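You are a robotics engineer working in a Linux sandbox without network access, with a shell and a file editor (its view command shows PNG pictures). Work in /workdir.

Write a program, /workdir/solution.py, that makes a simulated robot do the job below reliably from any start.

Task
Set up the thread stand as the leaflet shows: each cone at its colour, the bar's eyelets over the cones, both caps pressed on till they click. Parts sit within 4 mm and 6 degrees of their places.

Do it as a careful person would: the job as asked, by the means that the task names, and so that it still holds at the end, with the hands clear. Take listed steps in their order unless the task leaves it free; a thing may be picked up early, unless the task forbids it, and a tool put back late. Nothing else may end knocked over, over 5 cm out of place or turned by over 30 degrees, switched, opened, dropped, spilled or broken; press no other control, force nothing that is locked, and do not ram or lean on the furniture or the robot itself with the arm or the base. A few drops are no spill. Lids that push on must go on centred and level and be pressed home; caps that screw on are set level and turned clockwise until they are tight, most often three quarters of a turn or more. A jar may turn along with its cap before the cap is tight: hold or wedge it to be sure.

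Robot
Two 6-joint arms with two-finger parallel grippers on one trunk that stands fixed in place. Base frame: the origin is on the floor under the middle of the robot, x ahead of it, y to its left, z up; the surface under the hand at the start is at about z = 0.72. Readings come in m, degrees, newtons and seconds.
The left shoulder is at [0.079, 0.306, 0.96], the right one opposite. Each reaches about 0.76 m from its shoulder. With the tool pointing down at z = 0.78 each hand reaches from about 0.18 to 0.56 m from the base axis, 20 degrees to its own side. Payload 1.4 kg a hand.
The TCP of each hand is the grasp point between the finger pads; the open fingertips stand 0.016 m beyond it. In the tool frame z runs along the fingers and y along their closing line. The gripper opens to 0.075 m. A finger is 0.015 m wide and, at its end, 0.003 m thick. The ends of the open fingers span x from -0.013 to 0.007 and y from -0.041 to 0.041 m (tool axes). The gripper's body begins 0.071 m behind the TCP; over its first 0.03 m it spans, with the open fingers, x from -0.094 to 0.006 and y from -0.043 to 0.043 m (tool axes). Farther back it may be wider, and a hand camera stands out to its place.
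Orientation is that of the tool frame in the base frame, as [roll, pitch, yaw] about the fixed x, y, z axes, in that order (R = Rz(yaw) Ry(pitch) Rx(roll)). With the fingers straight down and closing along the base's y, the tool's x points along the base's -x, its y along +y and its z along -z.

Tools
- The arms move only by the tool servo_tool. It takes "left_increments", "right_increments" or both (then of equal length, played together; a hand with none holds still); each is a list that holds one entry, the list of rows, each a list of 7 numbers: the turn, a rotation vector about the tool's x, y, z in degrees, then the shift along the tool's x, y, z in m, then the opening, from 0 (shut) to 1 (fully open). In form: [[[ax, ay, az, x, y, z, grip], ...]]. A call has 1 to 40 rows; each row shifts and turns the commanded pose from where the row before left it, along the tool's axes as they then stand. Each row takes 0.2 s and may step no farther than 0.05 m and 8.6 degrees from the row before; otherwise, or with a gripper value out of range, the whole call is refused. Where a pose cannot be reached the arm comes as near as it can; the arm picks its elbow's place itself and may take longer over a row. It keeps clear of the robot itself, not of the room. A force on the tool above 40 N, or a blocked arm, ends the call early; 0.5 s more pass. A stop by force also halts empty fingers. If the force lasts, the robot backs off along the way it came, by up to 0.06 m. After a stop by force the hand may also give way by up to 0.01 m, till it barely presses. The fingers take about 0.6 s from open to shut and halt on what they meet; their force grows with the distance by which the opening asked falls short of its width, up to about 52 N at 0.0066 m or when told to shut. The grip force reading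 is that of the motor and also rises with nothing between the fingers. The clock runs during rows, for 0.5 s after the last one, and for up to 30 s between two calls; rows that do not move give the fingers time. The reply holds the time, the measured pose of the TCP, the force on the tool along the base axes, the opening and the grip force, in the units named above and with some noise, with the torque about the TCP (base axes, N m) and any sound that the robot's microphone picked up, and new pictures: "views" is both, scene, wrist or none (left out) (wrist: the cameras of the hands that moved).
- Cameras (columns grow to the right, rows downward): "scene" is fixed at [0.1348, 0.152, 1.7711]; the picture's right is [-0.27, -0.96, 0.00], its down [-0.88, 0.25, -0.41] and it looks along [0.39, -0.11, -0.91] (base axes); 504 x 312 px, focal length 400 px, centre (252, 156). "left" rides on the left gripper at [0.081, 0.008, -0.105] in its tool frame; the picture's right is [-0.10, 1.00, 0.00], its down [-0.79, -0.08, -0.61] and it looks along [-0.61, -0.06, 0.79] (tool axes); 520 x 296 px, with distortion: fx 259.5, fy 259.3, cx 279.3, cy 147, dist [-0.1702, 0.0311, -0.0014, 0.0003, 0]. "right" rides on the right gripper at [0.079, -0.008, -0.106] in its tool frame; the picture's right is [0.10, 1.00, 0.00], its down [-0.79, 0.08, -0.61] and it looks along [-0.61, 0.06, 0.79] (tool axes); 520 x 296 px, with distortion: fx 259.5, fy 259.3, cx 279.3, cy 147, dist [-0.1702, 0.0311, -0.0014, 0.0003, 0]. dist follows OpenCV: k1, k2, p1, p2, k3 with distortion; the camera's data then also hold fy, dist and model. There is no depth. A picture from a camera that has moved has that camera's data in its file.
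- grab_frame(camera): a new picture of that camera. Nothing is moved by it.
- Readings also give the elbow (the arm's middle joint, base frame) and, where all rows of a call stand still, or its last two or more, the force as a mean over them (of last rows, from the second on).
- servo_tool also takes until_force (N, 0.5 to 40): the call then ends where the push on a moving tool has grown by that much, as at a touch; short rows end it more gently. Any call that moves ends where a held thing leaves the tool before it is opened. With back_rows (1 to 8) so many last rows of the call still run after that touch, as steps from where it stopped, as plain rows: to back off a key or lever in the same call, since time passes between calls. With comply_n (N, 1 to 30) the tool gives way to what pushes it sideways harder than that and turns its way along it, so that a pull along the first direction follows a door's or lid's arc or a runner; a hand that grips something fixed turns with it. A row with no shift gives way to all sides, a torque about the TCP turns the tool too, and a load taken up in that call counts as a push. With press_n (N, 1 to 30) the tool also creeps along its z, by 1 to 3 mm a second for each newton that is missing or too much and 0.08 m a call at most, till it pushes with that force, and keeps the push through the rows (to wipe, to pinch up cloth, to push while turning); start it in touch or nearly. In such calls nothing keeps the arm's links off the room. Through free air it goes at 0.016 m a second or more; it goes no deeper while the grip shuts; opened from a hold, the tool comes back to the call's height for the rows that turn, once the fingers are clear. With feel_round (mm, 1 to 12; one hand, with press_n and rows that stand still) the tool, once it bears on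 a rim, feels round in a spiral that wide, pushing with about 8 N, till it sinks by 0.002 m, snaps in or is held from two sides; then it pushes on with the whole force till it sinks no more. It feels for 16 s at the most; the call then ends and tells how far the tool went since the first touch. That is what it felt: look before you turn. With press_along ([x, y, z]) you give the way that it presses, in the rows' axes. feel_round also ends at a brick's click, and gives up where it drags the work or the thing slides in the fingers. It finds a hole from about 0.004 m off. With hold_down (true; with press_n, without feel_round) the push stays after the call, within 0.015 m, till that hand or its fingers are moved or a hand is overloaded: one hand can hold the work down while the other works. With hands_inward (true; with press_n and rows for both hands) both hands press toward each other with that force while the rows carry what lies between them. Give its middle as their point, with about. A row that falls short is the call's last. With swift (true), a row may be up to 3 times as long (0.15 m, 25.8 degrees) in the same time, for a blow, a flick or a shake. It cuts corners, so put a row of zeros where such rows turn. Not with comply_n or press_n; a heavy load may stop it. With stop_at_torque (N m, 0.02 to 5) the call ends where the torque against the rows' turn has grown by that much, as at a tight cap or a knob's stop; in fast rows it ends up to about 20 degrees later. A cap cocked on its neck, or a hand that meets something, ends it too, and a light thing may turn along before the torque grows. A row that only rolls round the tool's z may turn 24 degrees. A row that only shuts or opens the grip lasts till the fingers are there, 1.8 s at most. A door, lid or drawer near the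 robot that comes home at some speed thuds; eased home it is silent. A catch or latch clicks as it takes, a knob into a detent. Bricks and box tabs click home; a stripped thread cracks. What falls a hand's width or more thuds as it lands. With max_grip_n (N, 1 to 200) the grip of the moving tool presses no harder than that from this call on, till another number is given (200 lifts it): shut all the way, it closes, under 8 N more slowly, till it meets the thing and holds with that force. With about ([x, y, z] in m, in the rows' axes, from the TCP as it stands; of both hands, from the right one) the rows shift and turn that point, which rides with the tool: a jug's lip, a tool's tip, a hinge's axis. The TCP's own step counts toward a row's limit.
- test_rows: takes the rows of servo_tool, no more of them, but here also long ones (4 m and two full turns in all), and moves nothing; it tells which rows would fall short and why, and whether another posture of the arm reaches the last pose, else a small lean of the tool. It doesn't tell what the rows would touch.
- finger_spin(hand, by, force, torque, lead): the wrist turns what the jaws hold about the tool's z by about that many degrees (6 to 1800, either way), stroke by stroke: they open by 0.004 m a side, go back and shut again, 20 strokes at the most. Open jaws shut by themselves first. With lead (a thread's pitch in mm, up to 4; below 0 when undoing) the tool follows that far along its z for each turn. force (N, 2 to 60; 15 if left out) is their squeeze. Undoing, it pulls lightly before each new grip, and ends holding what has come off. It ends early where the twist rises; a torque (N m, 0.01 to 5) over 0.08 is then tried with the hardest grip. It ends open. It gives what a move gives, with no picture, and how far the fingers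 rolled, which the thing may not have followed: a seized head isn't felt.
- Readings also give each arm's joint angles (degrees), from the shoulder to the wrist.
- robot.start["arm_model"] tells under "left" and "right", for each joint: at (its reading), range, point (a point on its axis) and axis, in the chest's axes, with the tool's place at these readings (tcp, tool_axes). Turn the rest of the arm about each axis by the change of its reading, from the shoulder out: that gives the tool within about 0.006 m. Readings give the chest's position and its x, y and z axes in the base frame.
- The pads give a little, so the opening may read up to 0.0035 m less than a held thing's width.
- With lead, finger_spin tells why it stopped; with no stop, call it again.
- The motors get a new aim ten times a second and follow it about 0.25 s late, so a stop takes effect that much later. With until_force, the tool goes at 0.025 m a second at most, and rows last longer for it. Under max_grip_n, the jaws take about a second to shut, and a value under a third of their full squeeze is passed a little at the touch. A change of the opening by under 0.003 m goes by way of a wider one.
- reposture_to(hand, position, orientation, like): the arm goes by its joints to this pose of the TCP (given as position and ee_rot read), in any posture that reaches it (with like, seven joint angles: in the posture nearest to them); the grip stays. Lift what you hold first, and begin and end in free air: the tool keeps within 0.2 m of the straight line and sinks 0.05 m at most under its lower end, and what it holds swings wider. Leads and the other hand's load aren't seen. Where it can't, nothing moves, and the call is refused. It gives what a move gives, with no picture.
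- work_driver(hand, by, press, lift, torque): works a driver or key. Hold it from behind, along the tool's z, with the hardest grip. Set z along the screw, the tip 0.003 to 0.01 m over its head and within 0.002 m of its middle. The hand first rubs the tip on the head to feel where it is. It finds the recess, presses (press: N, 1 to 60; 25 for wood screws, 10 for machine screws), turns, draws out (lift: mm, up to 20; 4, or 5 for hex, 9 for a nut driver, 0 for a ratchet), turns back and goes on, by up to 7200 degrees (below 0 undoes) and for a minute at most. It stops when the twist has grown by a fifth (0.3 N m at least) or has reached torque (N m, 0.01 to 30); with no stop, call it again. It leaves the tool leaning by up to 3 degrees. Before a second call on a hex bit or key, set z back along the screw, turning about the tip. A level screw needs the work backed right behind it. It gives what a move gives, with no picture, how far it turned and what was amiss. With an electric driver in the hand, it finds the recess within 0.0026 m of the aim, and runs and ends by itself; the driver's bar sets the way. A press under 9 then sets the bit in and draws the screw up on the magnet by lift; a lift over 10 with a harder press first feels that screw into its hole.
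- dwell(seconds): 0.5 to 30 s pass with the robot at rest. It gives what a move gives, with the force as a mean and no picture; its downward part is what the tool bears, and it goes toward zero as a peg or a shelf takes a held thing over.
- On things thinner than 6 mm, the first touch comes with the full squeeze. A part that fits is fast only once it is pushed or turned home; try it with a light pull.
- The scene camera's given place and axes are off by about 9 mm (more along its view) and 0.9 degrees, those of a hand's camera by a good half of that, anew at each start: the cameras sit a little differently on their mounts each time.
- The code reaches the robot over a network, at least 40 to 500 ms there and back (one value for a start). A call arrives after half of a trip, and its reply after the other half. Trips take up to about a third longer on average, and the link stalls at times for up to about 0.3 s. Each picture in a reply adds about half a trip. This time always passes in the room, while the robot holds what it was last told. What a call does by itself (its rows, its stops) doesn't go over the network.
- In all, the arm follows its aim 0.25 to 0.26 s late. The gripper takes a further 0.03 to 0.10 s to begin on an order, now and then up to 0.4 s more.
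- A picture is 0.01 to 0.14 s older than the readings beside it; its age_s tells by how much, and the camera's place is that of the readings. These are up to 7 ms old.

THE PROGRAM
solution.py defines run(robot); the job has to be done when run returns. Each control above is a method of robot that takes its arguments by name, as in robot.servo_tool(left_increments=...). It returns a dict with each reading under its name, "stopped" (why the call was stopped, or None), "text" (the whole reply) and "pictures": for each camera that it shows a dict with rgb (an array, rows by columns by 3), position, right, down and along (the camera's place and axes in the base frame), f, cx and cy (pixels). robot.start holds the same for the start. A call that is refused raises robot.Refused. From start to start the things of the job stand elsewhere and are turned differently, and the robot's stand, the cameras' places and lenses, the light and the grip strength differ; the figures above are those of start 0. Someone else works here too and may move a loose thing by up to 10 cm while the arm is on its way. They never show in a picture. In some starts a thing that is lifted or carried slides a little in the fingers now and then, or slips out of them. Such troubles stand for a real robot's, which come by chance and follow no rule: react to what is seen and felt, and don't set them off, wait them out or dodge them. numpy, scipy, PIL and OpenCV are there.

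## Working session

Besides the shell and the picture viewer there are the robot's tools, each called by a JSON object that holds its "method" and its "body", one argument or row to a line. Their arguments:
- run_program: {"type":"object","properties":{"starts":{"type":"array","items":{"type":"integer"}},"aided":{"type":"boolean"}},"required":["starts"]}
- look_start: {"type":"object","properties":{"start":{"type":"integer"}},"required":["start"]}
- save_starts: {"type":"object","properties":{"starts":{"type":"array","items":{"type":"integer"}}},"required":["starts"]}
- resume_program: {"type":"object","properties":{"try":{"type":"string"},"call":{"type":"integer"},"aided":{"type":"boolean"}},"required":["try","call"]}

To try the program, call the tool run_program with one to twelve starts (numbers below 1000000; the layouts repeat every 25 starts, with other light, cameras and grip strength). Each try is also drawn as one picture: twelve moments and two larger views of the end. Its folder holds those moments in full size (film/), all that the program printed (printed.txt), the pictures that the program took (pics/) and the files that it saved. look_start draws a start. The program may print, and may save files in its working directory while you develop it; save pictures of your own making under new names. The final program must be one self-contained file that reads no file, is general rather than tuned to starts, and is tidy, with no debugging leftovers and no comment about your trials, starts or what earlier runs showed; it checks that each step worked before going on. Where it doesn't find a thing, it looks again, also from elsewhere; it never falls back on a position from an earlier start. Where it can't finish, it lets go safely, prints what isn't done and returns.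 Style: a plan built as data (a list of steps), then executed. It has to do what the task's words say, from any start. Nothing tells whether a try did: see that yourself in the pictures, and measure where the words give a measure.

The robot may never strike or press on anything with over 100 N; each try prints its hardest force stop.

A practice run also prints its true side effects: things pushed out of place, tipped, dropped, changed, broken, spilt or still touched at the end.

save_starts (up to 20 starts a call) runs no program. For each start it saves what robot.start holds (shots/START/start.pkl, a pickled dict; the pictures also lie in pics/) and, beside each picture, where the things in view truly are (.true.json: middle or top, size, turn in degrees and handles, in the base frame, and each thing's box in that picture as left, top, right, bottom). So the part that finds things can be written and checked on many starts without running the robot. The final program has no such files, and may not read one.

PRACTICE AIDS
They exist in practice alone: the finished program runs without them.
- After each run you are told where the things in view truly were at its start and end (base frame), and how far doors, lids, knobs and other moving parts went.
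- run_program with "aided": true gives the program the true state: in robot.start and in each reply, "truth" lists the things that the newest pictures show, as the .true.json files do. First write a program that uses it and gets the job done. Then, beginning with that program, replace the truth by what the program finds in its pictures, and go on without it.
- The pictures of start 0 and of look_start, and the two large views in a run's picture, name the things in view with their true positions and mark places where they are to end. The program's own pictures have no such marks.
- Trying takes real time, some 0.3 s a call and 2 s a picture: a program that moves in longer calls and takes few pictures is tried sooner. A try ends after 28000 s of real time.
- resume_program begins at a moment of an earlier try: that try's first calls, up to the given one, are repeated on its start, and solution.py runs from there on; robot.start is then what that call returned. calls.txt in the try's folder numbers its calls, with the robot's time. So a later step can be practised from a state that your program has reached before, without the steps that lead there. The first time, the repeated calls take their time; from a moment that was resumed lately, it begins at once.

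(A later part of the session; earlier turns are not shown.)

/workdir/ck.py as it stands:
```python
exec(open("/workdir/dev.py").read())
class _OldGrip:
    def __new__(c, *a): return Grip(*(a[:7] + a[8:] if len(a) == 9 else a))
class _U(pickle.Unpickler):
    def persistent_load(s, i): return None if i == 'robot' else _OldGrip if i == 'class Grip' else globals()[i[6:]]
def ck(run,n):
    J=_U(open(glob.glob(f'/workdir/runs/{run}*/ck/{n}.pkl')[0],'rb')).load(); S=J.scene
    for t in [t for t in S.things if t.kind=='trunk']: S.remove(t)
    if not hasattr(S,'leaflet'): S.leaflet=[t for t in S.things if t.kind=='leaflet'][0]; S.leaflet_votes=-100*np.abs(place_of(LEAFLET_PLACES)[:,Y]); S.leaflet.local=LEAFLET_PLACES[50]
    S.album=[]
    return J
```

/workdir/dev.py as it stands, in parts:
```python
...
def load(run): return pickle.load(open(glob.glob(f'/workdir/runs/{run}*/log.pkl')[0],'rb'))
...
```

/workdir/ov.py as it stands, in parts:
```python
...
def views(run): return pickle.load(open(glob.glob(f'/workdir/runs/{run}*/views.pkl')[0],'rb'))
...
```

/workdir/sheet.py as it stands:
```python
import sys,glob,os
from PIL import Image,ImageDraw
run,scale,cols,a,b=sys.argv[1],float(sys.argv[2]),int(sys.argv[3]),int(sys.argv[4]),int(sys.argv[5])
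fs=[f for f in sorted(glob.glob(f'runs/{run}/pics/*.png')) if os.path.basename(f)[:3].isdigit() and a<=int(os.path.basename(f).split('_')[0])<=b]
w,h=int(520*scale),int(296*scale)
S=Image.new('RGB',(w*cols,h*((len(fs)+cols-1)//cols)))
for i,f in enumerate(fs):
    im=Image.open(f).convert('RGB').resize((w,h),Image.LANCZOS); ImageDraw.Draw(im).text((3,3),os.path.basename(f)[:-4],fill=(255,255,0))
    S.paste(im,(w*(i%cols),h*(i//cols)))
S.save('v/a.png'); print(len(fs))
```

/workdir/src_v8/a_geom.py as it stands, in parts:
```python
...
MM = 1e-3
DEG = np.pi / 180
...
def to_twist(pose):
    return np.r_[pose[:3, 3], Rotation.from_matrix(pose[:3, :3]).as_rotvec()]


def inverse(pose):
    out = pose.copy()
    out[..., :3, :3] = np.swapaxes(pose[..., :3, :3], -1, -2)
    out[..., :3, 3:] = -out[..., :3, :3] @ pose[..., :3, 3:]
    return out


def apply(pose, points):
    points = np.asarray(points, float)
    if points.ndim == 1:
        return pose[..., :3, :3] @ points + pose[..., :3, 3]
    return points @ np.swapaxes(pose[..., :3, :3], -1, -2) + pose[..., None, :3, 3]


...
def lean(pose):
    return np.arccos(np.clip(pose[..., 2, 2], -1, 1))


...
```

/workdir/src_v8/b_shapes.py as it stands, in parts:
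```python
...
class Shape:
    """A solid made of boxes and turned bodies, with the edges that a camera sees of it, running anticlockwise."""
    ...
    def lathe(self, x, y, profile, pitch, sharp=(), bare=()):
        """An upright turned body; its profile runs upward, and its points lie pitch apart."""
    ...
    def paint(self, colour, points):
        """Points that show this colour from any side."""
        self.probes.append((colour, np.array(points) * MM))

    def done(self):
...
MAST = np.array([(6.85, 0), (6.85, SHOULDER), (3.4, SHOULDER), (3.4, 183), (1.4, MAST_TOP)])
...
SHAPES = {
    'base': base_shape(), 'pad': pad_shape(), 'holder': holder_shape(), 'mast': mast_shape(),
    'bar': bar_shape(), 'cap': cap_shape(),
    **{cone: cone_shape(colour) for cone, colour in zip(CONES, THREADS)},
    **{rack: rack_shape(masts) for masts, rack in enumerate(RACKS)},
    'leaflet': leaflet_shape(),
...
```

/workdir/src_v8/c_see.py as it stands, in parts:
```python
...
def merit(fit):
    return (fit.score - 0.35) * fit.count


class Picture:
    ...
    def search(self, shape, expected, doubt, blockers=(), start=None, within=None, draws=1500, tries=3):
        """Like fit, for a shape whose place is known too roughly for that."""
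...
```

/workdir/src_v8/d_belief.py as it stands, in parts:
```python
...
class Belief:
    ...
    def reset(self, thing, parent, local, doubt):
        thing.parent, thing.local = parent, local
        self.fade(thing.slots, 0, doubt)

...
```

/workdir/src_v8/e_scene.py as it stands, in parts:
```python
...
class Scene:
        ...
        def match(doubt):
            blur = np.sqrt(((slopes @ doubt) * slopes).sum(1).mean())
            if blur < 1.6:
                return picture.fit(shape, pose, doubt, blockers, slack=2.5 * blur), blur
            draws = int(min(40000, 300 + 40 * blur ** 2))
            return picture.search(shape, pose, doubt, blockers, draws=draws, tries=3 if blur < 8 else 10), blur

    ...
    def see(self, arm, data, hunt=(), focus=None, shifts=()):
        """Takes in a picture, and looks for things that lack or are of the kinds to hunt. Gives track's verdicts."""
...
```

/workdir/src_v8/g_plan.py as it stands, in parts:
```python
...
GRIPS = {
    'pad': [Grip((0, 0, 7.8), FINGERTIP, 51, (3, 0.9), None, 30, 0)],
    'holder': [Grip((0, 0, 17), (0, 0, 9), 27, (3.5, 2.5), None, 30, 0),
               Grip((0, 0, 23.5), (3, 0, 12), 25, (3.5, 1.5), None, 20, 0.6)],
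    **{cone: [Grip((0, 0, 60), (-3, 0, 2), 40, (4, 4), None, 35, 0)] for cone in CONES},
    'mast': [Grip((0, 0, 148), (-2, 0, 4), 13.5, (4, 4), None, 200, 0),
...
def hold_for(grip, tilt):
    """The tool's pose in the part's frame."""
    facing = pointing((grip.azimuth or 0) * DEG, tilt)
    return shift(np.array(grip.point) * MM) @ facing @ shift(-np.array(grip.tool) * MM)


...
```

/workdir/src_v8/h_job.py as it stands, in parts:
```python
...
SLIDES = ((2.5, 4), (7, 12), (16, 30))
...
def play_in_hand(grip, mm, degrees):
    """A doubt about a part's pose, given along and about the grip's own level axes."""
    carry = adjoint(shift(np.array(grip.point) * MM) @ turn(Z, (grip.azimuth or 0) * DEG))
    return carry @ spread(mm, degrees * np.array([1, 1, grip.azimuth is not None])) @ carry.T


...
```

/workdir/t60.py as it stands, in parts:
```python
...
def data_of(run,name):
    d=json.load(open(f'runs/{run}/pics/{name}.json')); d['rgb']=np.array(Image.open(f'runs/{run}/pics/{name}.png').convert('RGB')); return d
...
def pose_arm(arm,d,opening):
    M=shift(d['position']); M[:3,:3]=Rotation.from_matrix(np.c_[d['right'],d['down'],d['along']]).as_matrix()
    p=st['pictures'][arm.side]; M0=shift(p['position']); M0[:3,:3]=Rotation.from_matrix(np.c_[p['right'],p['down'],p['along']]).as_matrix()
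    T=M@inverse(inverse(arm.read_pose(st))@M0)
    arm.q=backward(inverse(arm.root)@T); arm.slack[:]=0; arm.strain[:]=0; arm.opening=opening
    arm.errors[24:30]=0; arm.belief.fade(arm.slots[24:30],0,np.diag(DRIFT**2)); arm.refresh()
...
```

```bash
cd /workdir; cat > t62.py <<'E'
import glob,re,collections,sys
cnt=collections.Counter()
for d in sorted(glob.glob('/workdir/runs/0*/out.txt')):
    run=d.split('/')[-2]
    if run[:3] in('018','025') or run[:3]<(sys.argv[1] if len(sys.argv)>1 else '011'): continue
    part=None; first=False; grip=''
    for l in open(d):
        m=re.match(r"(\d+) == \('(\w+)', (\d)\)",l)
        if m: part=m[2]; first=True; cnt[part]+=1; grip=re.search(r'(right|left) (\(.*?\))',l); grip=grip[2] if grip else ''
        if ' held ' in l and '[' in l:
            v=[float(x) for x in re.findall(r'-?\d+\.?\d*(?:e-?\d+)?',l.split('[')[1])]
            if max(map(abs,v))>3 or 'False' in l: print(run,part,grip,'first' if first else 'later',re.sub(' +',' ',l.strip()))
            first=False
        if 'left the tool' in l and 'STOPPED' in l or 'slipped' in l: print(run,part,grip,l.strip()[:120])
print(cnt)
E
python t62.py
```

```text
011_start25 None  later 66 held True [-3.33 -0.13 1.36 -0.94 -0.1 0.59]
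011_start25 None  later 68 held True [-3.37 -0.12 1.45 -0.99 -0.18 0.6 ]
011_start25 None  later 70 held True [-3.38 -0.15 1.48 -1.01 -0.32 0.61]
011_start25 None  later 165 held True [-3.31 -0.16 1.43 -0.75 -0.78 0.23]
011_start25 None  later 167 held True [-3.34 -0.17 1.49 -0.59 -1.13 0.14]
011_start25 None  later 169 held True [-3.45 -0.18 1.52 -0.55 -0.23 0.12]
013_start25 None  later 474 held True [ 3.1 -0.18 -1.92 -0.34 -2.64 0.56]
013_start25 None  later 476 held True [ 3.17 -0.26 -2.89 -0.36 -0.61 0.58]
013_start25 None  later 478 held True [ 3.47 -0.26 -3.45 -0.35 -0.52 0.57]
014_start26 pad (0, 0, 7.8) first 15 held True [-4.22 -0. 1.16 -1.02 -0.56 0.07]
014_start26 pad (0, 0, 7.8) later 17 held True [-4.36 0.02 1.31 -1.01 0.06 0.04]
014_start26 holder (0, 0, 17) first 62 held True [-3.45 -0.03 0.85 -1.08 -0.11 0.43]
014_start26 holder (0, 0, 17) later 64 held True [-3.42 -0.02 0.84 -0.92 -0.3 0.35]
014_start26 holder (0, 0, 17) first 85 held True [-3.83 0.11 0.69 -0.21 -0.77 0.18]
014_start26 holder (0, 0, 17) later 87 held True [-3.8 0.12 0.59 -0.22 -0.16 0.19]
014_start26 holder (0, 0, 17) first 98 held True [-5.03 -0.09 1.94 0.38 -0.27 -0.26]
014_start26 holder (0, 0, 17) later 100 held True [-5.16 -0.1 2.11 0.36 0.21 -0.25]
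014_start29 pad (0, 0, 7.8) first 28 held True [-5.34 -0.46 0.99 -0.78 -0.36 -0.36]
014_start29 pad (0, 0, 7.8) later 30 held True [-5.54 -0.52 1.29 -0.83 -0.11 -0.35]
014_start29 holder (0, 0, 17) first 85 held True [-3.01 -0. 0.2 -0.14 -0.51 -0.07]
014_start29 holder (0, 0, 17) later 90 held True [-3.06 0.01 0.16 -0.03 0.28 -0.13]
014_start29 cone (0, 0, 60) first 112 held True [-8.12 0.03 -3.69 0. -0.41 -0.33]
014_start29 cone (0, 0, 60) later 114 held True [-8.14 -0. -3.68 -0.03 -0.04 -0.32]
014_start29 cone (0, 0, 60) first 133 held True [-3.69 0.31 0.95 0.4 0.27 -0.45]
014_start29 cone (0, 0, 60) later 135 held True [-3.53 0.35 0.79 0.42 -0.02 -0.47]
014_start29 cone (0, 0, 60) first 143 held True [-3.94 0.63 0.45 1.35 -0.76 -0.86]
014_start29 cone (0, 0, 60) later 145 held True [-3.94 0.66 0.37 1.4 0.1 -0.9 ]
014_start29 mast (0, 0, 148) first 163 held True [-4.09 -0.05 1.69 0.32 -0.47 -0.18]
014_start29 mast (0, 0, 148) later 165 held True [-4.29 -0.06 1.88 0.27 0.15 -0.12]
014_start29 bar (-31, -37.5, 7.6) 174 STOPPED stopped in row 10 (right hand): the held thing left the tool; the commanded pose is now the measured one
016_start38 pad (0, 0, 7.8) first 78 held True [ 2.33 0.22 1.9 -3.89 -2.37 0.11]
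017_start32 pad (0, 0, 7.8) first 20 held True [ 1.4 0.17 3.41 2.46 0.23 -0.06]
019_start34 holder (0, 0, 17) later 86 held True [-1.56 -0.15 0.52 -0.59 4.63 -0. ]
019_start36 pad (0, 0, 7.8) first 20 held True [ 4.9 -0.04 2.09 -2.12 -0.06 -0.06]
024_start28 pad (0, 0, 7.8) first 65 held True [ 1.12 -0.58 1.09 -3.54 -0.46 -0.01]
024_start43 holder (0, 0, 17) first 88 held True [ 0.84 0.83 0.78 3.37 0.59 -0.01]
024_start46 holder (0, 0, 17) first 76 held True [-0.62 1.48 0.14 4.44 0.42 0.01]
024_start59 pad (0, 0, 7.8) first 20 held True [0.28 0.46 2.35 4.76 1.18 0.01]
024_start59 pad (0, 0, 7.8) first 99 held True [ 0.8 0.38 0.94 3.47 -1.03 -0.03]
024_start66 pad (0, 0, 7.8) first 24 held True [ 1. 0.46 0.67 3.39 0.02 -0.04]
026_start109 holder (0, 0, 23) 146 STOPPED stopped in row 3 (right hand): the held thing left the tool; the commanded pose is now the measured one
028_start9 None  later 57 held True [ 0.25 -0.42 -4. -2.62 -0.24 -0.11]
Counter({'holder': 131, 'pad': 128, 'cone': 116, 'cap': 62, 'mast': 58, 'bar': 35})
```

```bash
cd /workdir; grep -A6 " watch " runs/01[4-9]*/out.txt runs/02[0-8]*/out.txt | grep -v "^--" | sed 's/runs\///; s/\/out.txt//; s/  */ /g' | grep -v "^025" | cut -c1-150 | head -90
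```

```text
016_start38:143 watch [0.47 0.29 0.88] 0.33049812831599523 [ 0.11 0.76 -3.98]
016_start38-143 watched [ 0.14 0.78 -3.93]
016_start38-145 aim [-0.87 0.49 -2.26] 0.4 deg
016_start38-146 held True [-0.06 0.01 -0.04 0.03 0.08 -0. ]
016_start38-146 engage [ 1.73 -1.57 -1.99]
016_start38-147 held True [-0.03 0.02 0.01 0.02 0.01 0.01]
016_start38-147 engage [-0.4 0.25 -7.89]
017_start32:113 watch [0.43 0.08 0.89] 0.3292450816773822 [ 0.16 -0.08 -4.58]
017_start32-113 watched [ 0.17 -0.08 -4.56]
017_start32-115 aim [ 0.74 -0.17 -0.95] 0.6 deg
017_start32-116 held True [ 0.03 0.01 0.02 0.01 0.12 -0. ]
017_start32-116 engage [ -0.93 -0.7 -11.31]
017_start32-117 lower [-0.25 -0.28 -0.3 ]
017_start32-119 seated True [-0.11 -0.26 -0.55 -0.15 0.18 0. ]
019_start34:92 watch [0.46 0.26 0.89] 0.3302964471599375 [-0.11 -0.45 -4.24]
019_start34-92 watched [ 0.26 -0.17 -4.28]
019_start34-94 aim [ 1.77 -0.91 2. ] 0.1 deg
019_start34-96 aim [-0.18 -1.39 -2.23] 0.3 deg
019_start34-97 held True [-0.14 -0.02 -0.03 -0.04 0.14 0. ]
019_start34-97 engage [ 2.27 1.89 -0.79]
019_start34-98 held True [-0.11 -0.02 -0.04 -0.03 0.21 0.01]
019_start35:63 watch [0.36 0.07 0.89] 0.32946764486601005 [-0.71 -0.18 -0.61]
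019_start35-63 watched [ 1.07 1.09 -1.26]
019_start35-65 aim [ 1.13 -0.62 -0.11] 0.5 deg
019_start35-66 held True [ 0.17 -0.07 0.05 0.02 -0.08 0.02]
019_start35-66 engage [-0.82 0.41 -4.56]
019_start35-67 held True [ 0.05 -0.09 0.04 -0. -0.11 0.02]
019_start35-67 engage [ -1.64 -0.01 -11.54]
019_start36:71 watch [0.43 0.3 0.89] 0.32831707118917736 [ 0.34 -0.2 -4.17]
019_start36-71 watched [ 0.62 0.03 -4.32]
019_start36-73 aim [1.49 0.77 0.7 ] 0.4 deg
019_start36-75 aim [ -0.05 -0.72 -10.23] 0.8 deg
019_start36-76 held True [-0.02 0. 0.05 0.02 -0.12 -0. ]
019_start36-76 engage [-0.26 -0.83 -9.4 ]
019_start36-77 lower [-0.81 -0.61 -0.82]
019_start40:29 watch [0.35 0.25 0.88] 0.3286156934194547 [ 0.59 1.34 -3.9 ]
019_start40-29 watched [ 0.28 1. -3.68]
019_start40-31 aim [-0.3 0.2 1.64] 0.4 deg
019_start40-32 held True [ 0.01 0.01 -0.02 0.02 -0.02 0. ]
019_start40-32 engage [ 0.19 -0.38 -9.93]
019_start40-33 lower [-0.96 -1.43 0.7 ]
019_start40-35 seated True [-0.01 -0.09 -0.26 0.17 -0.25 0. ]
024_start49:63 watch [0.41 0.03 0.89] 0.328844601608222 [ 0.78 -1.32 -0.89]
024_start49-63 watched [ 2.71 -0.54 -1.39]
024_start49-65 aim [-0.58 0.46 -0.93] 0.7 deg
024_start49-66 held True [ 0.01 -0. 0.02 -0.02 -0.04 0.02]
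024_start49-66 engage [ 0.67 -0.1 -4.42]
024_start49-67 held True [-0.04 0.02 0.02 0. -0.09 0.01]
024_start49-67 engage [ -0.51 -0.88 -18.31]
024_start59:60 watch [0.37 0.16 0.88] 0.32671724025632737 [ 0.1 0.12 -3.65]
024_start59-60 watched [ 0.18 0.28 -3.85]
024_start59-62 aim [ 1.03 -2.95 -5.21] 1.0 deg
024_start59-64 aim [0.33 2.88 5.09] 0.3 deg
024_start59-66 aim [-2.27 -1.53 -2.37] 1.0 deg
024_start59-68 aim [1.39 1.95 5.98] 0.1 deg
024_start59-70 aim [-0.35 0.07 -0.88] 0.4 deg
024_start63:31 watch [ 0.52 -0.02 0.88] 0.3275890760401386 [ 1.01 -0.07 -1.41]
024_start63-31 watched [ 1.98 -0.2 -2. ]
024_start63-33 aim [-0.77 0.17 -0.9 ] 0.3 deg
024_start63-34 held True [ 0.07 0.01 0.1 0.02 -0.08 0. ]
024_start63-34 engage [ -0.32 0.52 -11.16]
024_start63-35 lower [0.02 0.07 2.08]
024_start63-37 seated True [ 0.03 0.07 0.05 0.13 -0.08 -0. ]
024_start63:193 watch [ 0.55 -0.14 0.83] 0.2663048530349305 [ 8.55 -3.61 1.05]
024_start63-193 watched [ 9.25 -3.96 1.24]
024_start63-195 aim [-0.89 -0.84 -3.58] 0.6 deg
024_start63-197 aim [2.65 1.66 0.62] 0.4 deg
024_start63-199 aim [-1.71 -0.25 -2.52] 0.7 deg
024_start63-201 aim [-0.5 0.3 -2.08] 0.5 deg
024_start63-202 held True [ 0.01 0.14 -0.02 0.05 -0.01 -0. ]
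```

```bash
cd /workdir; for d in runs/024* runs/030*; do awk -v d=$d '/== \(.mast/{m=1; printf "\n%s ", substr(d,6)} /== \(.(bar|cap|cone|pad|holder)/{m=0} m&&/(aim|engage)/{gsub(/  */," "); printf "%s; ", $0}' $d/out.txt; done | sed 's/[0-9]* aim/a/g; s/[0-9]* engage/E/g; s/ deg//g' | cut -c1-230
```

```text
024_start28 a [-1.36 1.49 -1.14] 0.2; a [-0.27 -0.76 -0.25] 0.3; E [ -0.62 0.07 -10.91]; 
024_start28 a [-2.35 2.79 -1.31] 0.7; a [-0.66 -1.74 0.19] 0.1; a [ 1.59 -0.7 1.03] 0.1; a [-0.46 0.08 -0.32] 0.2; E [ -0.77 0.3 -10.29]; 
024_start42 a [-2.29 -0.5 -2.18] 0.3; a [ 1.37 -0.08 1.31] 0.1; a [ 0.55 -0.23 0.93] 0.1; E [ -1.22 0.04 -10.6 ]; 
024_start42 a [-1.37 2.81 -3.4 ] 0.6; a [-1.27 -2.16 0.46] 0.2; a [ 0.24 0.57 -0.4 ] 0.1; E [ -1.32 0.49 -11.53]; 
024_start43 a [-1.66 0.59 0.94] 0.1; a [-2.3 1.54 -3.71] 0.5; a [ 1.36 -0.39 1.6 ] 0.1; a [-1.88 -1.58 -0.26] 0.3; a [1.51 3.19 0.87] 0.1; E [ 9.14 -2.36 0.35]; a [-1.74 -4.61 -0.16] 0.6; a [1.46 2.38 0.36] 0.1; a [-0.39 -0.41 0.2
024_start43 a [-2.53 1.84 -2.85] 0.4; a [-3.44 0.17 -4.74] 0.6; a [-0.7 -0.7 0.48] 0.3; E [-0.93 0.36 -9.97]; 
024_start45 a [-2.45 1.92 -2.41] 0.7; a [-2.17 -3.04 0.36] 0.6; a [ 1.41 0.36 -0.02] 0.3; a [-0.1 -0.22 -0.09] 0.5; E [ -0.95 0.4 -12.03]; 
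024_start45 a [-1.43 2.03 -0.46] 0.6; a [-0.87 -2.81 1.57] 0.3; a [-0.74 1.23 -3.8 ] 0.5; a [ 0.97 -0.77 -0.37] 0.1; E [10.64 -5.63 0.68]; a [-2.12 -1.27 -2.47] 0.5; a [1.1 0.81 1.6 ] 0.3; a [ 0.17 0.66 -0.44] 0.4; E [-0.83 0.75 -
024_start46 a [-1.8 -0.27 -1.36] 0.3; a [ 2.18 3.65 -0.1 ] 0.4; a [ 0.17 -1.73 0.24] 0.0; a [-0.89 0.91 -0.76] 0.2; E [-1.23 -0.16 -9.79]; 
024_start46 a [-2.46 1.5 -1.75] 0.7; a [-0.31 -0.79 1.05] 0.2; E [ -0.87 0.64 -12.07]; 
024_start47 a [ 0.53 0.43 -1.38] 0.2; E [-0.44 -0.57 -9.82]; 
024_start47 a [-1.54 0.07 -1.55] 0.4; a [-0.86 -1.32 -0.22] 0.2; a [-0.68 0.05 -0.21] 0.3; E [-0.35 0.26 -2.31]; E [ -1.07 0.74 -17.34]; 
024_start48 a [-1.08 1.15 0.58] 0.3; a [-1.7 -1.24 -0.47] 0.4; a [ 0.6 -1.5 0.72] 0.2; a [-0.98 -0.59 -0.44] 0.3; E [ 3.46 -1.62 -0.75]; E [ 1.13 -0.74 -12.1 ]; 
024_start48 a [-3.06 0.64 -3.77] 0.6; a [-0.53 -1.74 1.97] 0.2; a [-0.16 -2.38 1.84] 0.2; a [ 0.06 0.27 -0.25] 0.1; E [ -0.54 0.52 -10.46]; 
024_start49 a [-1.49 1.82 -1.51] 0.5; a [-1.32 -3.49 -0.58] 0.3; a [ 0.28 -0.22 1.24] 0.1; E [ -1.3 0.9 -10.63]; 
024_start49 a [-0.23 1.39 -0.36] 0.0; a [-1.84 -2.35 1.39] 0.2; a [-1.1 0.7 -3.28] 0.3; E [ -1.93 1.25 -11.18]; 
024_start50 a [-0.33 2.33 -2.59] 0.2; a [-0.33 -3.24 1.52] 0.2; a [-0.37 -0.54 0.26] 0.3; E [ -1.05 -0.31 -10.31]; 
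024_start50 a [ 0.5 1.81 -0.02] 0.3; a [-2.07 -1.49 -3.79] 0.2; a [-0.56 -2.27 1.95] 0.3; a [-1.38 -2.12 -0.14] 0.4; a [-0.86 -0. -1.51] 0.2; E [-0.87 0.65 -9.38]; 
024_start59 a [ 0.6 -1.25 0.61] 0.3; a [-0.5 4.12 -2.44] 0.1; a [-0.95 -0.59 -0.88] 0.3; E [ 0.69 -0.9 -1.95]; E [ 1.15 -1.48 -2.07]; E [ 3.66 -2.08 -2.38]; a [0.69 1.05 1. ] 0.7; a [0.65 1.69 1.37] 0.1; a [ 0.34 -2.22 0.19] 0.3; 
024_start59 a [ 2.05 5.27 -0.58] 0.4; a [-0.76 0.39 -1.2 ] 0.6; E [-0.49 -1.16 -3.46]; E [ 0.52 0.45 -14.62]; 
024_start63 a [ 1.06 -0.13 -0.78] 0.1; a [-1.95 1.57 -2.03] 0.5; a [-0.61 -1.98 -0.88] 0.3; a [ 0.61 -0.62 -0.21] 0.1; E [-0.47 -0.33 -8.96]; 
024_start63 a [ 2.07 -2.39 6.11] 0.4; a [ 3.13 1.91 -3.07] 0.5; a [-2.11 1.34 -4.56] 0.3; a [-3.08 -1.75 -1.45] 0.5; a [-0.04 1.01 -1.43] 0.4; E [ 9.05 -3.5 0.79]; a [-0.65 -0.14 -1.01] 0.5; E [ 8.55 -3.61 1.05]; a [-0.89 -0.84 -3
024_start66 a [-2. 1.14 -3.3 ] 0.3; a [-0.19 -0.32 -0.1 ] 0.4; E [-0.55 0.12 -9.78]; 
024_start66 a [-1.79 1.39 -4.73] 0.5; a [-0.57 1.71 -0.99] 0.6; a [-1.28 -0.92 0.62] 0.3; a [-0.87 -0.64 -0.1 ] 0.3; E [ -0.28 0.1 -10.72]; 
030_start82 a [-0.66 0.13 -1.04] 0.1; E [ -1.47 0.09 -10.51]; 
030_start82 a [-1.29 0.28 -0.72] 0.4; a [-0.83 -1.07 -0.15] 0.1; a [-1.44 -1.53 -0.08] 0.0; a [-1. -1.04 0.06] 0.1; E [-0.93 0.41 -9.08]; 
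030_start84 a [-1.59 -0.17 -2.85] 0.5; a [-0.81 1.31 -0.18] 0.4; a [ 1.32 -1.6 0.55] 0.3; a [-0.47 1.5 -0.8 ] 0.3; E [ -0.45 -0.57 -10.29]; 
030_start84 a [ 0.05 -0.69 -1.31] 0.2; E [ 1.09 0.05 -2.79]; E [ 0.78 -0.3 -14.91]; 
```

```bash
cd /workdir; cat > t63.py <<'E'
import glob,re,collections,sys
for d in sorted(glob.glob('/workdir/runs/0*/out.txt')):
    run=d.split('/')[-2]
    if run[:3] in('018','025') or run[:3]<(sys.argv[1] if len(sys.argv)>1 else '014'): continue
    out=[]
    for l in open(d):
        m=re.match(r"(\d+) == \('(\w+)', (\d)\)",l)
        if m: part=m[2]; first=True
        if ' held ' in l and '[' in l and 'part' in dir():
            v=[float(x) for x in re.findall(r'-?\d+\.?\d*(?:e-?\d+)?',l.split('[')[1])]
            if first: out.append('%s%+.1f'%(part[:2],v[2])+('!' if v[2]<-1.5 else ''))
            elif abs(v[2])>1.2 and run[:3]>'015': out.append('(%+.1f)'%v[2])
            first=False
    if len(out)>8: print(run,' '.join(out))
E
python t63.py
```

```text
014_start26 pa+1.2 pa+1.3 pa+1.6 pa+0.8 ho+0.8 ho+0.1 ho+0.7 ho+1.9 co+1.0 co+1.6 co-0.2 co+0.9 ma+0.7 ma+1.0 ba+0.2 ca+1.3 ca-0.1
014_start29 pa-0.8 pa+1.0 pa+0.3 pa+1.1 ho+1.4 ho+0.5 ho+0.2 ho+0.5 co-3.7! co-0.0 co+0.9 co+0.5 ma+0.1 ma+1.7
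016_start27 pa+0.9 pa+0.2 pa+0.5 pa+0.2 ho-0.5 ho+0.5 ho-0.3 ho+0.0 co+0.5 co-0.1 co+0.2 co-0.1 ma-0.3 ma-0.4 ba-0.3 ca+0.7 ca+0.4
016_start38 pa+0.7 pa+0.3 pa+0.4 pa+1.9 pa+0.5 ho+0.0 ho-0.1 ho+0.7 ho+0.5 co-0.0 co-0.1 co+0.0 co-0.4 ma-0.0 ma+0.1 ba-0.1 ba-0.4 ca+0.3 ca+0.4 ca+0.2
017_start30 pa+0.4 pa+0.1 pa-0.1 pa+0.2 ho-0.0 ho-0.2 ho-0.1 ho+0.1 co+0.1 co-0.1 co-0.1 co-0.3 ma+0.1 ma-0.4 ba+0.1 ca+0.0 ca+0.1
017_start32 pa+3.4 pa+0.2 pa+0.5 pa+0.5 ho+0.1 ho+0.2 ho+0.2 ho+0.3 co-0.2 co-0.1 co-0.1 co+0.4 ma+0.5 ma+0.0 ba-0.4 ca+0.2 ca+0.2
017_start33 pa+0.1 pa+0.2 pa+1.0 pa+0.9 ho-0.4 ho+0.9 ho+0.1 ho+0.2 co+0.1 co+0.1 co-0.1 co-0.1 ma+0.1 ma+0.1 ba+0.2 ca+0.0 ca+0.1
017_start44 pa+1.1 pa+0.8 pa+0.4 pa+0.6 ho+0.0 ho-0.0 ho+0.3 ho-0.1 co-0.1 co-0.2 co-0.1 co+0.1 ma+0.0 ma+0.1 ba-0.1 ba-0.6 ca+0.3 ca+0.4
019_start29 pa+1.5 pa+0.8 pa+0.3 pa+0.1 ho-0.3 ho+0.5 ho+0.1 ho+0.3 co-0.1 co+0.0 co-0.3 co-0.0 ma-0.1 ma-0.2 ba-0.1 ca+0.2 ca+0.2
019_start31 pa+0.0 pa+0.7 pa+0.7 pa+0.4 ho+0.2 ho+0.3 ho+0.7 ho+0.0 co-0.2 co-0.3 co-0.0 co-0.1 ma+0.0 ma+0.0 ba-0.0 ca+1.3 ca+0.2
019_start35 pa+0.1 pa+0.6 pa+0.0 pa+2.2 ho+0.3 ho+0.1 ho+0.3 ho+0.1 co+0.0 co+0.0 co-0.1 co-0.1 ma-0.1 ma-0.0 ba+0.4 ca+0.1 ca+0.3
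019_start36 pa+2.1 pa-0.0 pa-0.3 pa-0.1 ho-0.2 ho+0.2 ho+0.5 ho-0.1 co-0.0 co-0.1 co+0.1 co-0.1 ma-0.1 ma-0.1 ba-0.2 ca-0.1 ca+0.4
019_start37 pa+0.1 pa+0.3 pa+0.3 pa+0.4 ho-0.3 ho+0.6 ho-0.0 ho+0.9 co+0.2 co-0.1 co+0.1 co-0.0 ma+0.0 ma-0.0 ba-0.1 ca+0.1 ca+0.6
019_start40 pa+0.3 pa+0.1 pa+0.2 pa+0.2 ho-0.1 ho+0.2 ho+0.1 ho+0.8 co+0.0 co+0.0 co-0.1 co+0.1 ma-0.1 ma-0.0 ba-0.1 ba-1.2 ca+0.2 ca+0.2
023_start34 ho+0.8 co+0.4 co-0.1 co-0.1 co-0.1 ma-0.5 ma-0.0 ba-0.3 ca+0.2 ca+0.1 ca+0.3
024_start28 pa+1.0 pa+0.2 pa+0.5 pa+1.1 ho+0.2 ho+0.2 ho+0.2 ho+0.2 co+0.2 co-0.0 co-0.0 co+0.0 ma-0.1 ma-0.5 ba+0.6 ca+0.1 ca+0.2
024_start42 pa+0.5 pa+0.2 pa-0.2 pa+0.1 ho-0.1 ho+0.3 ho+0.1 ho-0.1 co+0.6 co-0.0 co-0.1 co-0.1 ma+0.0 ma-1.1 ba-0.8 ca+0.9 ca+0.2
024_start43 pa+0.3 pa+0.4 pa-0.0 pa+0.1 ho+0.5 ho+0.2 ho+0.8 ho+0.1 co+0.1 co-0.1 co-0.0 co+0.0 ma-0.2 ma-0.3 ba-0.2 ca+0.1 ca+0.0
024_start45 pa+0.1 pa+0.1 pa+0.0 pa+0.9 ho+0.1 ho+0.2 ho+0.6 ho+0.1 co+0.2 co+0.1 co-0.1 co+0.1 ma-0.2 ma-0.1 ba-0.1 ca+0.4 ca+0.7
024_start46 pa+1.0 pa-0.1 pa+0.2 pa+0.3 ho-0.1 ho+0.1 ho+0.2 ho+0.1 co+0.3 co+0.2 co+0.0 co+0.0 ma-0.1 ma-1.5 ba-0.2 ca+0.8 ca+0.3
024_start47 pa+0.8 pa+0.1 pa+1.4 pa+0.7 ho-0.0 ho-0.1 ho-0.2 ho-0.1 co-0.1 co+0.0 co+0.0 co-0.0 ma-0.1 ma-0.1 ba+0.8 ca+0.1 ca+0.2
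024_start48 pa+0.0 pa+0.1 pa-0.1 pa+0.2 ho+0.4 ho+0.5 ho-0.0 ho-0.0 co+0.1 co+0.1 co-0.1 co-0.1 ma-0.2 ma-0.0 ba+0.7 ca+0.1 ca+0.3
024_start49 pa+0.0 pa+0.2 pa+0.1 pa+1.8 ho-0.1 ho+0.0 ho-0.4 ho+0.6 co+0.1 co-0.2 co+0.4 co-0.2 ma-0.4 ma-0.0 ba+0.1 ba-0.4 ca+0.8 ca+0.3
024_start50 pa+0.9 pa+0.2 pa+0.2 pa+0.4 ho-0.0 ho-0.0 ho+0.2 ho+0.0 co+0.3 co-0.1 co+0.1 co-0.0 ma-0.1 ma-0.2 ba-1.0 ca+0.7 ca+0.2
024_start59 pa+2.4 pa+1.8 pa+0.7 pa+0.9 ho+0.1 ho+0.1 ho-0.2 ho-0.0 co+0.0 co+0.1 co-0.1 co-0.2 ma-0.1 ma-0.1 ba-0.2 ca+0.1 ca+0.2 ca+0.2
024_start63 pa+1.0 pa+0.5 pa+0.3 pa-0.1 ho+0.3 ho+0.2 ho-0.1 ho-0.1 co+0.4 co+0.1 co+0.1 co-0.2 ma-0.2 ma-0.1 ba+0.1 ba-0.2 ca+0.1 ca+0.3 ca+0.4
024_start66 pa+0.7 pa+0.1 pa+0.1 pa-0.1 ho-0.4 ho-0.2 ho-0.1 ho+0.7 co+0.1 co-0.3 co+0.0 co-0.2 ma-0.2 ma+0.1 ba-0.1 ba-0.7 (-1.7) ca+0.3 ca+0.6
030_start82 pa+2.7 pa+0.6 pa+0.0 pa+0.3 ho-0.1 ho-0.1 ho+0.2 ho+0.9 co-0.2 co+0.0 co+0.0 co-0.2 ma+0.7 ma+0.1 ba-0.3 ca+0.0 ca+0.5
030_start84 pa-0.0 pa+0.1 pa+2.8 pa+0.6 ho+0.7 ho-0.1 ho+0.3 ho+0.2 ho+0.0 co+0.1 co-0.1 co+0.0 co-0.2 ma-0.2 ma-0.9 ba-0.3 ca+0.2 ca+0.2 ca+0.3
```

```bash
cd /workdir; cat > t64.py <<'E'
__name__='x'
exec(open('t60.py').read())
def trial(name,z0,tilt,verbose=True):
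    J=ck('030_start84',191); S=J.scene; arm=S.arms[1]
    m=[t for t in S.things if t.kind=='mast' and t.parent is S.base][0]
    d=data_of('029_start84',name); op=0.0125; pose_arm(arm,d,op)
    g=GRIPS['mast'][0]._replace(point=(0,0,z0))
    loc=inverse(hold_for(g,tilt*DEG))
    S.belief.reset(m,arm,loc,play_in_hand(g,np.array([0.7,0.4,0.5]),np.array([0.7,0.7,0])))
    slides=[play_in_hand(g, mm * np.array([0.8, 0.1, 1]), degrees * np.array([0.2, 1, 0.2])) for mm, degrees in SLIDES]
    notes=[]; S.note=lambda t,f,b,sh: notes.append((round(float(f.score),2),f.count,round(float(merit(f)),1),(to_twist(inverse(inverse(arm.camera.pose)@m.pose)@f.pose)*U).round(1))) if t is m else None
    v=S.see(arm,d,focus=m,shifts=slides)
    print(name,v.get(m),'grip',apply(inverse(m.local),np.array(g.tool)*MM)/MM,'lean %.1f'%(lean(m.pose)/DEG))
    for n in notes: print('    ',*n)
for sharp in (0,1):
    if sharp:
        s=Shape(); s.lathe(0,0,MAST,3,bare=(2,3),sharp=(1,)); s.paint('steel', [(0, 0, z) for z in range(60, 161, 20)]); SHAPES['mast']=s.done()
    trial('214_left',151,55.5); trial('221_left',151,55.5); trial('231_left',147,47); trial('247_left',148,67)
E
python t64.py
```

```text
214_left True grip [ -0.13   0.37 183.81] lean 51.9
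     0.69 59 20.0 [-1.4  2.8 -2.9  1.2  0.4 -0. ]
     0.68 100 33.0 [110.2   2.8  38.7   1.1 -49.7   0. ]
     0.74 95 37.2 [139.    1.7  38.6   0.6 -52.2  -0. ]
     0.74 95 37.2 [139.    1.7  38.6   0.6 -52.2  -0. ]
221_left True grip [  0.01   0.26 150.77] lean 2.6
     0.79 60 26.4 [ 4.7  4.4 -2.9  1.8 -1.5 -0. ]
     0.78 69 29.7 [ 35.8   2.1 -16.2   0.7 -13.    0.1]
     0.75 99 39.7 [ 97.   -5.4  11.4  -3.4 -47.8   0.1]
     0.74 60 23.6 [ 0.6  4.5  0.5  1.9 -0.3 -0.1]
231_left True grip [  0.45   0.05 146.96] lean 1.7
     0.8 67 30.4 [ 9.9 -0.3  0.9 -0.1 -3.7  0. ]
     0.81 65 29.9 [  6.7  -0.2 -24.2  -0.1  -3.5   0. ]
     0.68 130 42.9 [ 91.5  -8.7   0.4  -3.4 -36.2  -0. ]
     0.8 65 29.6 [-0.1  0.1  0.2  0.1 -0.2  0. ]
247_left True grip [  0.29  -0.02 147.99] lean 1.0
     0.83 56 27.1 [-2.6  1.1 -0.5  0.4  0.4 -0. ]
     0.67 82 26.6 [112.7 -10.8  19.2  -4.7 -47.5   0.1]
     0.69 125 42.8 [115.3   0.8  50.9   0.3 -66.7  -0.1]
     0.83 54 25.7 [-0.6  1.   0.1  0.4  0.1 -0. ]
214_left True grip [  0.27   0.09 150.42] lean 2.1
     0.68 60 19.7 [-2.3  2.7 -2.9  1.1  0.7 -0. ]
     0.67 101 32.0 [108.    3.1  36.6   1.2 -48.8   0. ]
     0.7 103 35.7 [121.7   4.9  -2.8   1.8 -35.4   0.1]
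     0.65 59 17.4 [-0.9  2.5  0.9  1.   0.1 -0. ]
221_left True grip [  0.01   0.26 150.77] lean 2.6
     0.82 60 28.1 [-0.2  4.5 -6.5  1.8  0.5 -0. ]
     0.76 77 31.4 [ 61.8  -0.7  -2.1  -0.5 -27.    0. ]
     0.73 109 41.5 [ 99.   -5.6  14.5  -3.5 -49.3   0.1]
     0.74 60 23.6 [ 0.6  4.5  0.5  1.9 -0.3 -0.1]
231_left True grip [  0.05   0.06 147.36] lean 1.8
     0.82 67 31.6 [11.1 -0.4  0.6 -0.2 -4.9  0. ]
     0.64 123 35.6 [ 83.3  -8.    9.9  -3.4 -36.2  -0. ]
     0.65 139 42.1 [ 76.7 -25.1  64.5 -11.8 -65.8  -0.4]
     0.82 68 31.7 [ 0.9  0.1 -0.6  0.1 -0.3  0. ]
247_left True grip [  0.29  -0.02 147.99] lean 1.0
     0.83 56 27.1 [-2.6  1.1 -0.5  0.4  0.4 -0. ]
     0.65 84 25.2 [100.6   0.4  17.   -0.2 -35.3  -0. ]
     0.7 120 42.1 [131.4   0.7  39.6   0.1 -61.1   0. ]
     0.83 54 25.7 [-0.6  1.   0.1  0.4  0.1 -0. ]
```

```bash
cd /workdir; sed -i 's/^for sharp in (0,1):/SLIDES=((2.5,4),(7,10),(18,3))\nfor sharp in (0,1):/' t64.py; python t64.py
cat > t65.py <<'E'
import pickle,glob,collections,numpy as np
S=collections.defaultdict(list)
for f in sorted(glob.glob('runs/024*/views.pkl')+glob.glob('runs/030*/views.pkl')+glob.glob('runs/019*/views.pkl')):
    V=pickle.load(open(f,'rb'))
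    for v in V:
        held=[t[0] for t in v['things'] if t[3]]
        foc={n[5] for n in v['notes'] if n[4]==-1}
        for n in v['notes']:
            if n[4]>=0 and n[3]>=0:
                k=n[0].split()[-1]
                if held and n[0]==held[0] and (n[5] in foc or n[1]>=0.85) and n[4]>0.15: S['held '+k].append(n[1])
                elif not held and n[4]>0.5: S[k].append(n[1])
for k,v in sorted(S.items()): print(k,len(v),np.percentile(v,[0,1,5,25,50,90]).round(2))
E
python t65.py
```

```text
214_left True grip [  1.88   0.14 178.53] lean 2.3
     0.69 59 20.0 [-1.4  2.8 -2.9  1.2  0.4 -0. ]
     0.79 58 25.6 [ -8.    3.3 -27.5   1.1   1.8  -0. ]
     0.74 87 33.8 [59.7  5.8 -9.2  2.5 -0.4 -0. ]
     0.79 58 25.6 [ -8.    3.3 -27.5   1.1   1.8  -0. ]
221_left True grip [  2.54   0.2  169.57] lean 5.6
     0.79 60 26.4 [ 4.7  4.4 -2.9  1.8 -1.5 -0. ]
     0.84 60 29.1 [  7.6   4.4 -18.4   1.5  -3.5  -0.1]
     0.85 59 29.8 [  9.8   4.3 -22.8   1.5  -3.2  -0.1]
     0.84 60 29.1 [  7.6   4.4 -18.4   1.5  -3.5  -0.1]
231_left True grip [  0.45   0.05 146.96] lean 1.7
     0.8 67 30.4 [ 9.9 -0.3  0.9 -0.1 -3.7  0. ]
     0.82 63 29.4 [  9.6  -0.2 -21.6  -0.1  -3.9  -0. ]
     0.82 65 30.6 [ 2.6 -0.1 -0.7 -0.1 -3.8  0. ]
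     0.8 65 29.6 [-0.1  0.1  0.2  0.1 -0.2  0. ]
247_left True grip [  0.29  -0.02 147.99] lean 1.0
     0.83 56 27.1 [-2.6  1.1 -0.5  0.4  0.4 -0. ]
     0.75 56 22.2 [ 1.1  0.9 -7.2  0.2 -1.6 -0. ]
     0.72 79 29.6 [58.   0.6 18.5 -0.2 -2.3  0. ]
     0.83 54 25.7 [-0.6  1.   0.1  0.4  0.1 -0. ]
214_left True grip [ -3.36   0.4  176.8 ] lean 6.0
     0.68 60 19.7 [-2.3  2.7 -2.9  1.1  0.7 -0. ]
     0.78 57 24.7 [-16.7   3.8 -25.1   1.3   6.3   0. ]
     0.75 93 37.2 [65.2  5.9 -9.1  2.5 -2.6 -0.1]
     0.78 57 24.7 [-16.7   3.8 -25.1   1.3   6.3   0. ]
221_left True grip [  3.9    0.08 174.82] lean 3.9
     0.82 60 28.1 [-0.2  4.5 -6.5  1.8  0.5 -0. ]
     0.82 66 31.0 [ 24.4   3.5 -13.9   1.2 -10.7   0. ]
     0.83 63 30.2 [  1.1   4.9 -23.8   1.6  -1.7  -0.1]
     0.83 63 30.2 [  1.1   4.9 -23.8   1.6  -1.7  -0.1]
231_left True grip [  0.05   0.06 147.36] lean 1.8
     0.82 67 31.6 [11.1 -0.4  0.6 -0.2 -4.9  0. ]
     0.75 67 26.8 [ 0.5 -0.  -5.6  0.1  1.   0. ]
     0.82 67 31.7 [ 7.8 -0.4  0.3 -0.2 -4.2  0. ]
     0.82 68 31.7 [ 0.9  0.1 -0.6  0.1 -0.3  0. ]
247_left True grip [  0.29  -0.02 147.99] lean 1.0
     0.83 56 27.1 [-2.6  1.1 -0.5  0.4  0.4 -0. ]
     0.75 56 22.2 [ 1.1  0.9 -7.2  0.2 -1.6 -0. ]
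     0.72 79 29.6 [58.   0.6 18.5 -0.2 -2.3  0. ]
     0.83 54 25.7 [-0.6  1.   0.1  0.4  0.1 -0. ]
bar 301 [0.69 0.72 0.74 0.78 0.81 0.84]
base 400 [0.66 0.68 0.71 0.76 0.79 0.82]
cap 837 [0.07 0.81 0.84 0.85 0.86 0.87]
cone 1389 [0.18 0.61 0.71 0.79 0.81 0.84]
held bar 53 [0.68 0.7  0.73 0.75 0.78 0.83]
held cap 121 [0.73 0.74 0.78 0.85 0.86 0.87]
held cone 160 [0.7  0.7  0.72 0.75 0.77 0.8 ]
held holder 220 [0.75 0.76 0.78 0.82 0.83 0.86]
held mast 99 [0.79 0.81 0.82 0.84 0.85 0.86]
held pad 384 [0.73 0.74 0.77 0.81 0.83 0.86]
holder 1312 [0.63 0.69 0.73 0.77 0.8  0.84]
mast 331 [0.64 0.7  0.78 0.83 0.85 0.86]
pad 716 [0.03 0.75 0.79 0.82 0.84 0.86]
rack 286 [0.53 0.59 0.66 0.73 0.78 0.84]
```

```bash
cd /workdir; cat > t66.py <<'E'
import pickle,glob,collections,numpy as np,sys
T=collections.defaultdict(collections.Counter)
for f in sorted(sum((glob.glob(f'runs/{r}*/views.pkl') for r in sys.argv[1:]),[])):
    V=pickle.load(open(f,'rb')); run=collections.Counter(); worst=collections.defaultdict(list)
    for v in V:
        for k,p,verdict,held,seated in v['things']:
            if not seated: continue
            key=(k,round(p[1,3]/0.075-V[-1]['things'][0][1][1,3]/0.075+0.5*(k in('mast','cap','bar'))-0.5+0.5))
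            T[k.split()[-1]][verdict]+=1
            if verdict: run[key]=0
            elif verdict is False:
                run[key]+=1
                if run[key]>=2: worst[key].append(v['n'])
    if worst: print(f[5:18],dict(worst))
for k,c in T.items(): print(k,dict(c))
E
python t66.py 017 019 024 030
```

```text
pad {None: 6050, True: 2353}
holder {None: 4803, True: 1066}
cone {True: 1358, None: 2288}
mast {None: 656, True: 379}
bar {True: 162, None: 124}
cap {True: 123, None: 74}
```

```bash
cd /workdir; cat t51.py; cat t47.py; cat syn.py; python sheet.py 029_start82 0.6 5 84 140
```

```text
exec(open("/workdir/syn.py").read().split("if __name__=='__main__':\n    for s in")[0])
def routes(J,m):
    S=J.scene; arm,bar=m.arm,m.thing; keep=arm.q,bar.parent,bar.local; P=bar.pose; t=m.stroke.thing
    over=apply(t.pose,t.shape.hull)[:,Z].max()-TABLE+0.03
    qs=[arm.joints_for(p@m.hold)[0] for p in (raised(P,0.03),raised(drawn(hooking(m.grip,*m.stroke[:3]),m.stroke.azimuth,m.stroke.length),over))]
    bar.parent,bar.local=arm,inverse(m.hold); arm.held=bar; out=''; was=t.local
    for a,b in (qs,qs[::-1]):
        arm.q=a; arm.refresh()
        try: out+=str(len(J.mover.route(arm,b,0.022)))
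        except Mishap: out+='X'
        t.local=drawn(was,m.stroke.azimuth,m.stroke.length-0.015)
    t.local=was; arm.q,bar.parent,bar.local=keep; arm.held=None; arm.refresh(); return out
for s in map(int,sys.argv[1:]):
  for kind in ('pad','holder','cap'):
    J=synth(s,0); S=J.scene
    for stage in PLAN[:{'pad':0,'holder':2,'cap':4}[kind]]:
        for step in stage:
            t=S.loose(J.kind_for(step))[0]; t.parent,t.local=J.carrier(step); t.seat=step; J.seated[step.part,step.index]=t
    for t in S.loose(kind): S.remove(t)
    t=S.add(kind,None,np.eye(4),spread(0,0)); t.sightings=5
    for x in (0.235,0.21):
        row=''
        for y in np.arange(-0.25,-0.48,-0.044):
            t.local=S.base.pose@shift((x,y,0))
            if S.distance(apply(t.pose,t.shape.hull),[t]).min()<0.001: row+='  . '; continue
            m=best_rake(S,[t]); row+='  --' if m is NO_MOVE else '  '+routes(J,m)
        print(s,kind,x,row,flush=True)
exec(open("/workdir/syn.py").read().split("if __name__=='__main__':\n    for s in")[0])
# coverage of the rake for far parts
for s in map(int,sys.argv[1:]):
  for kind in ('pad','holder','cap'):
    J=synth(s,0); S=J.scene
    gone={'pad':['pad'],'holder':['pad','holder'],'cap':['pad','holder','cap',*CONES]}[kind]
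    for t in S.loose():
        if t.kind in gone: S.remove(t)
    t=S.add(kind,None,np.eye(4),spread(0,0)); t.sightings=5
    print(s,kind,'base',BASES[s][:2],'bar',heading(S.loose('bar')[0].pose)/DEG)
    for x in (0.24,0.22,0.2,0.18):
        row=''
        for y in np.arange(-0.24,-0.48,-0.029):
            t.local=S.base.pose@shift((x,y,0))
            if S.distance(apply(t.pose,t.shape.hull),[t]).min()<0.001: row+='   .  '; continue
            if not too_far(S,t): row+='   ok '; continue
            m=best_rake(S,[t]); row+='  --- ' if m is NO_MOVE else ' %2d%s%+d'%(m.stroke.length*100,'/_'[int(m.stroke.dip<0.2)],round(m.cost))
        print('  ',x,row,flush=True)
exec(open("/workdir/t12.py").read().split("if __name__")[0])
BASES=pickle.load(open('/workdir/bases.pkl','rb'))
LEAF={9:12,16:16}
def synth(s,seed=0):
    d=pickle.load(open(f'/workdir/shots/{s}/start.pkl','rb')); ff=Scene.find_fingers; Scene.find_fingers=lambda *a:None
    J=Job(type('R',(),{'start':d})); Scene.find_fingers=ff; S=J.scene; rng=np.random.default_rng(seed*100+s); th={}
    for a in S.arms:
        if seed: a.errors[:6]=rng.normal(0,2*DEG,6)
        a.q=REST*(np.sign(a.root[1,3]),1,1,1,1,1); a.refresh()
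    for f in glob.glob(f'/workdir/shots/{s}/pics/*.true.json'):
        for t in json.load(open(f))['things']: th[(t['name'],tuple(t['centre']))]=t
    z=spread(0,0); S.base=S.add('base',None,shift((*BASES[s][:2],TABLE)),z)
    S.leaflet=S.add('leaflet',S.base,LEAFLET_PLACES[50+LEAF.get(s,0)],z); S.add('walls',S.base,np.eye(4),z); S.threads=np.eye(4)
    cones=list(CONES); masts=[]
    for (n,c),t in th.items():
        P=shift((*c[:2],TABLE)); k={'cone pad':'pad','cone holder':'holder','mast cap':'cap'}.get(n)
        if n=='thread cone': k=cones.pop(0)
        if n=='guide bar': k='bar'; P=P@turn(Z,(t['yaw']+90)*DEG)@shift((0.0255,0,0))
        if n=='mast': masts.append(np.array(c[:2]))
        if k: S.add(k,None,P,z).sightings=5
    if len(masts)==2:
        r=S.add('rack',None,shift((*(masts[0]+masts[1])/2,TABLE))@turn(Z,bearing(masts[0]-masts[1])-np.pi/2),z)
        for seat in RACK_SEATS: S.add('mast',r,shift(np.array(seat)*MM),z).sightings=5
    return J
def plan_brief(J,limit=0.8):
    S=J.scene; out=[]
    for stage in PLAN:
        n=0
        while steps:=[s for s in stage if (s.part,s.index) not in J.seated]:
            n+=1; have=[s for s in steps if S.loose(J.kind_for(s))]
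            m,step=J.choose(have) if have else (None,steps[0])
            if m is None or m.thing is None or n>9:
                if have: out.append(f'FAIL {step.part} {[apply(inverse(S.base.pose),place_of(t.pose))[:2]/MM for t in S.loose(J.kind_for(step))]}')
                direct=True; t=(S.loose(J.kind_for(step)) or [S.add(J.kind_for(step),None,np.eye(4),spread(0,0))])[0]
            else:
                direct=m.spot is None; t=m.thing
                if m.cost>limit or not direct: out.append(f"{step.part}{step.index}{'' if direct else 'R'} c{m.cost:.2f}"+(f" g{GRIPS[t.kind].index(m.grip)}" if m.grip in GRIPS[t.kind] else ' drag'))
            if direct: t.parent,t.local=J.carrier(step); t.seat=step; J.seated[step.part,step.index]=t
            elif m.stroke: k=m.stroke; k.thing.local=drawn(k.thing.pose,k.azimuth,k.length-0.015)
            else: t.parent,t.local=None,m.spot
    return '; '.join(out)
if __name__=='__main__':
    for s in (map(int,sys.argv[2:]) if sys.argv[2:] else range(25)):
        J=synth(s,int(sys.argv[1])); print(s,J.scene.lacking(),plan_brief(J),flush=True)
25
```

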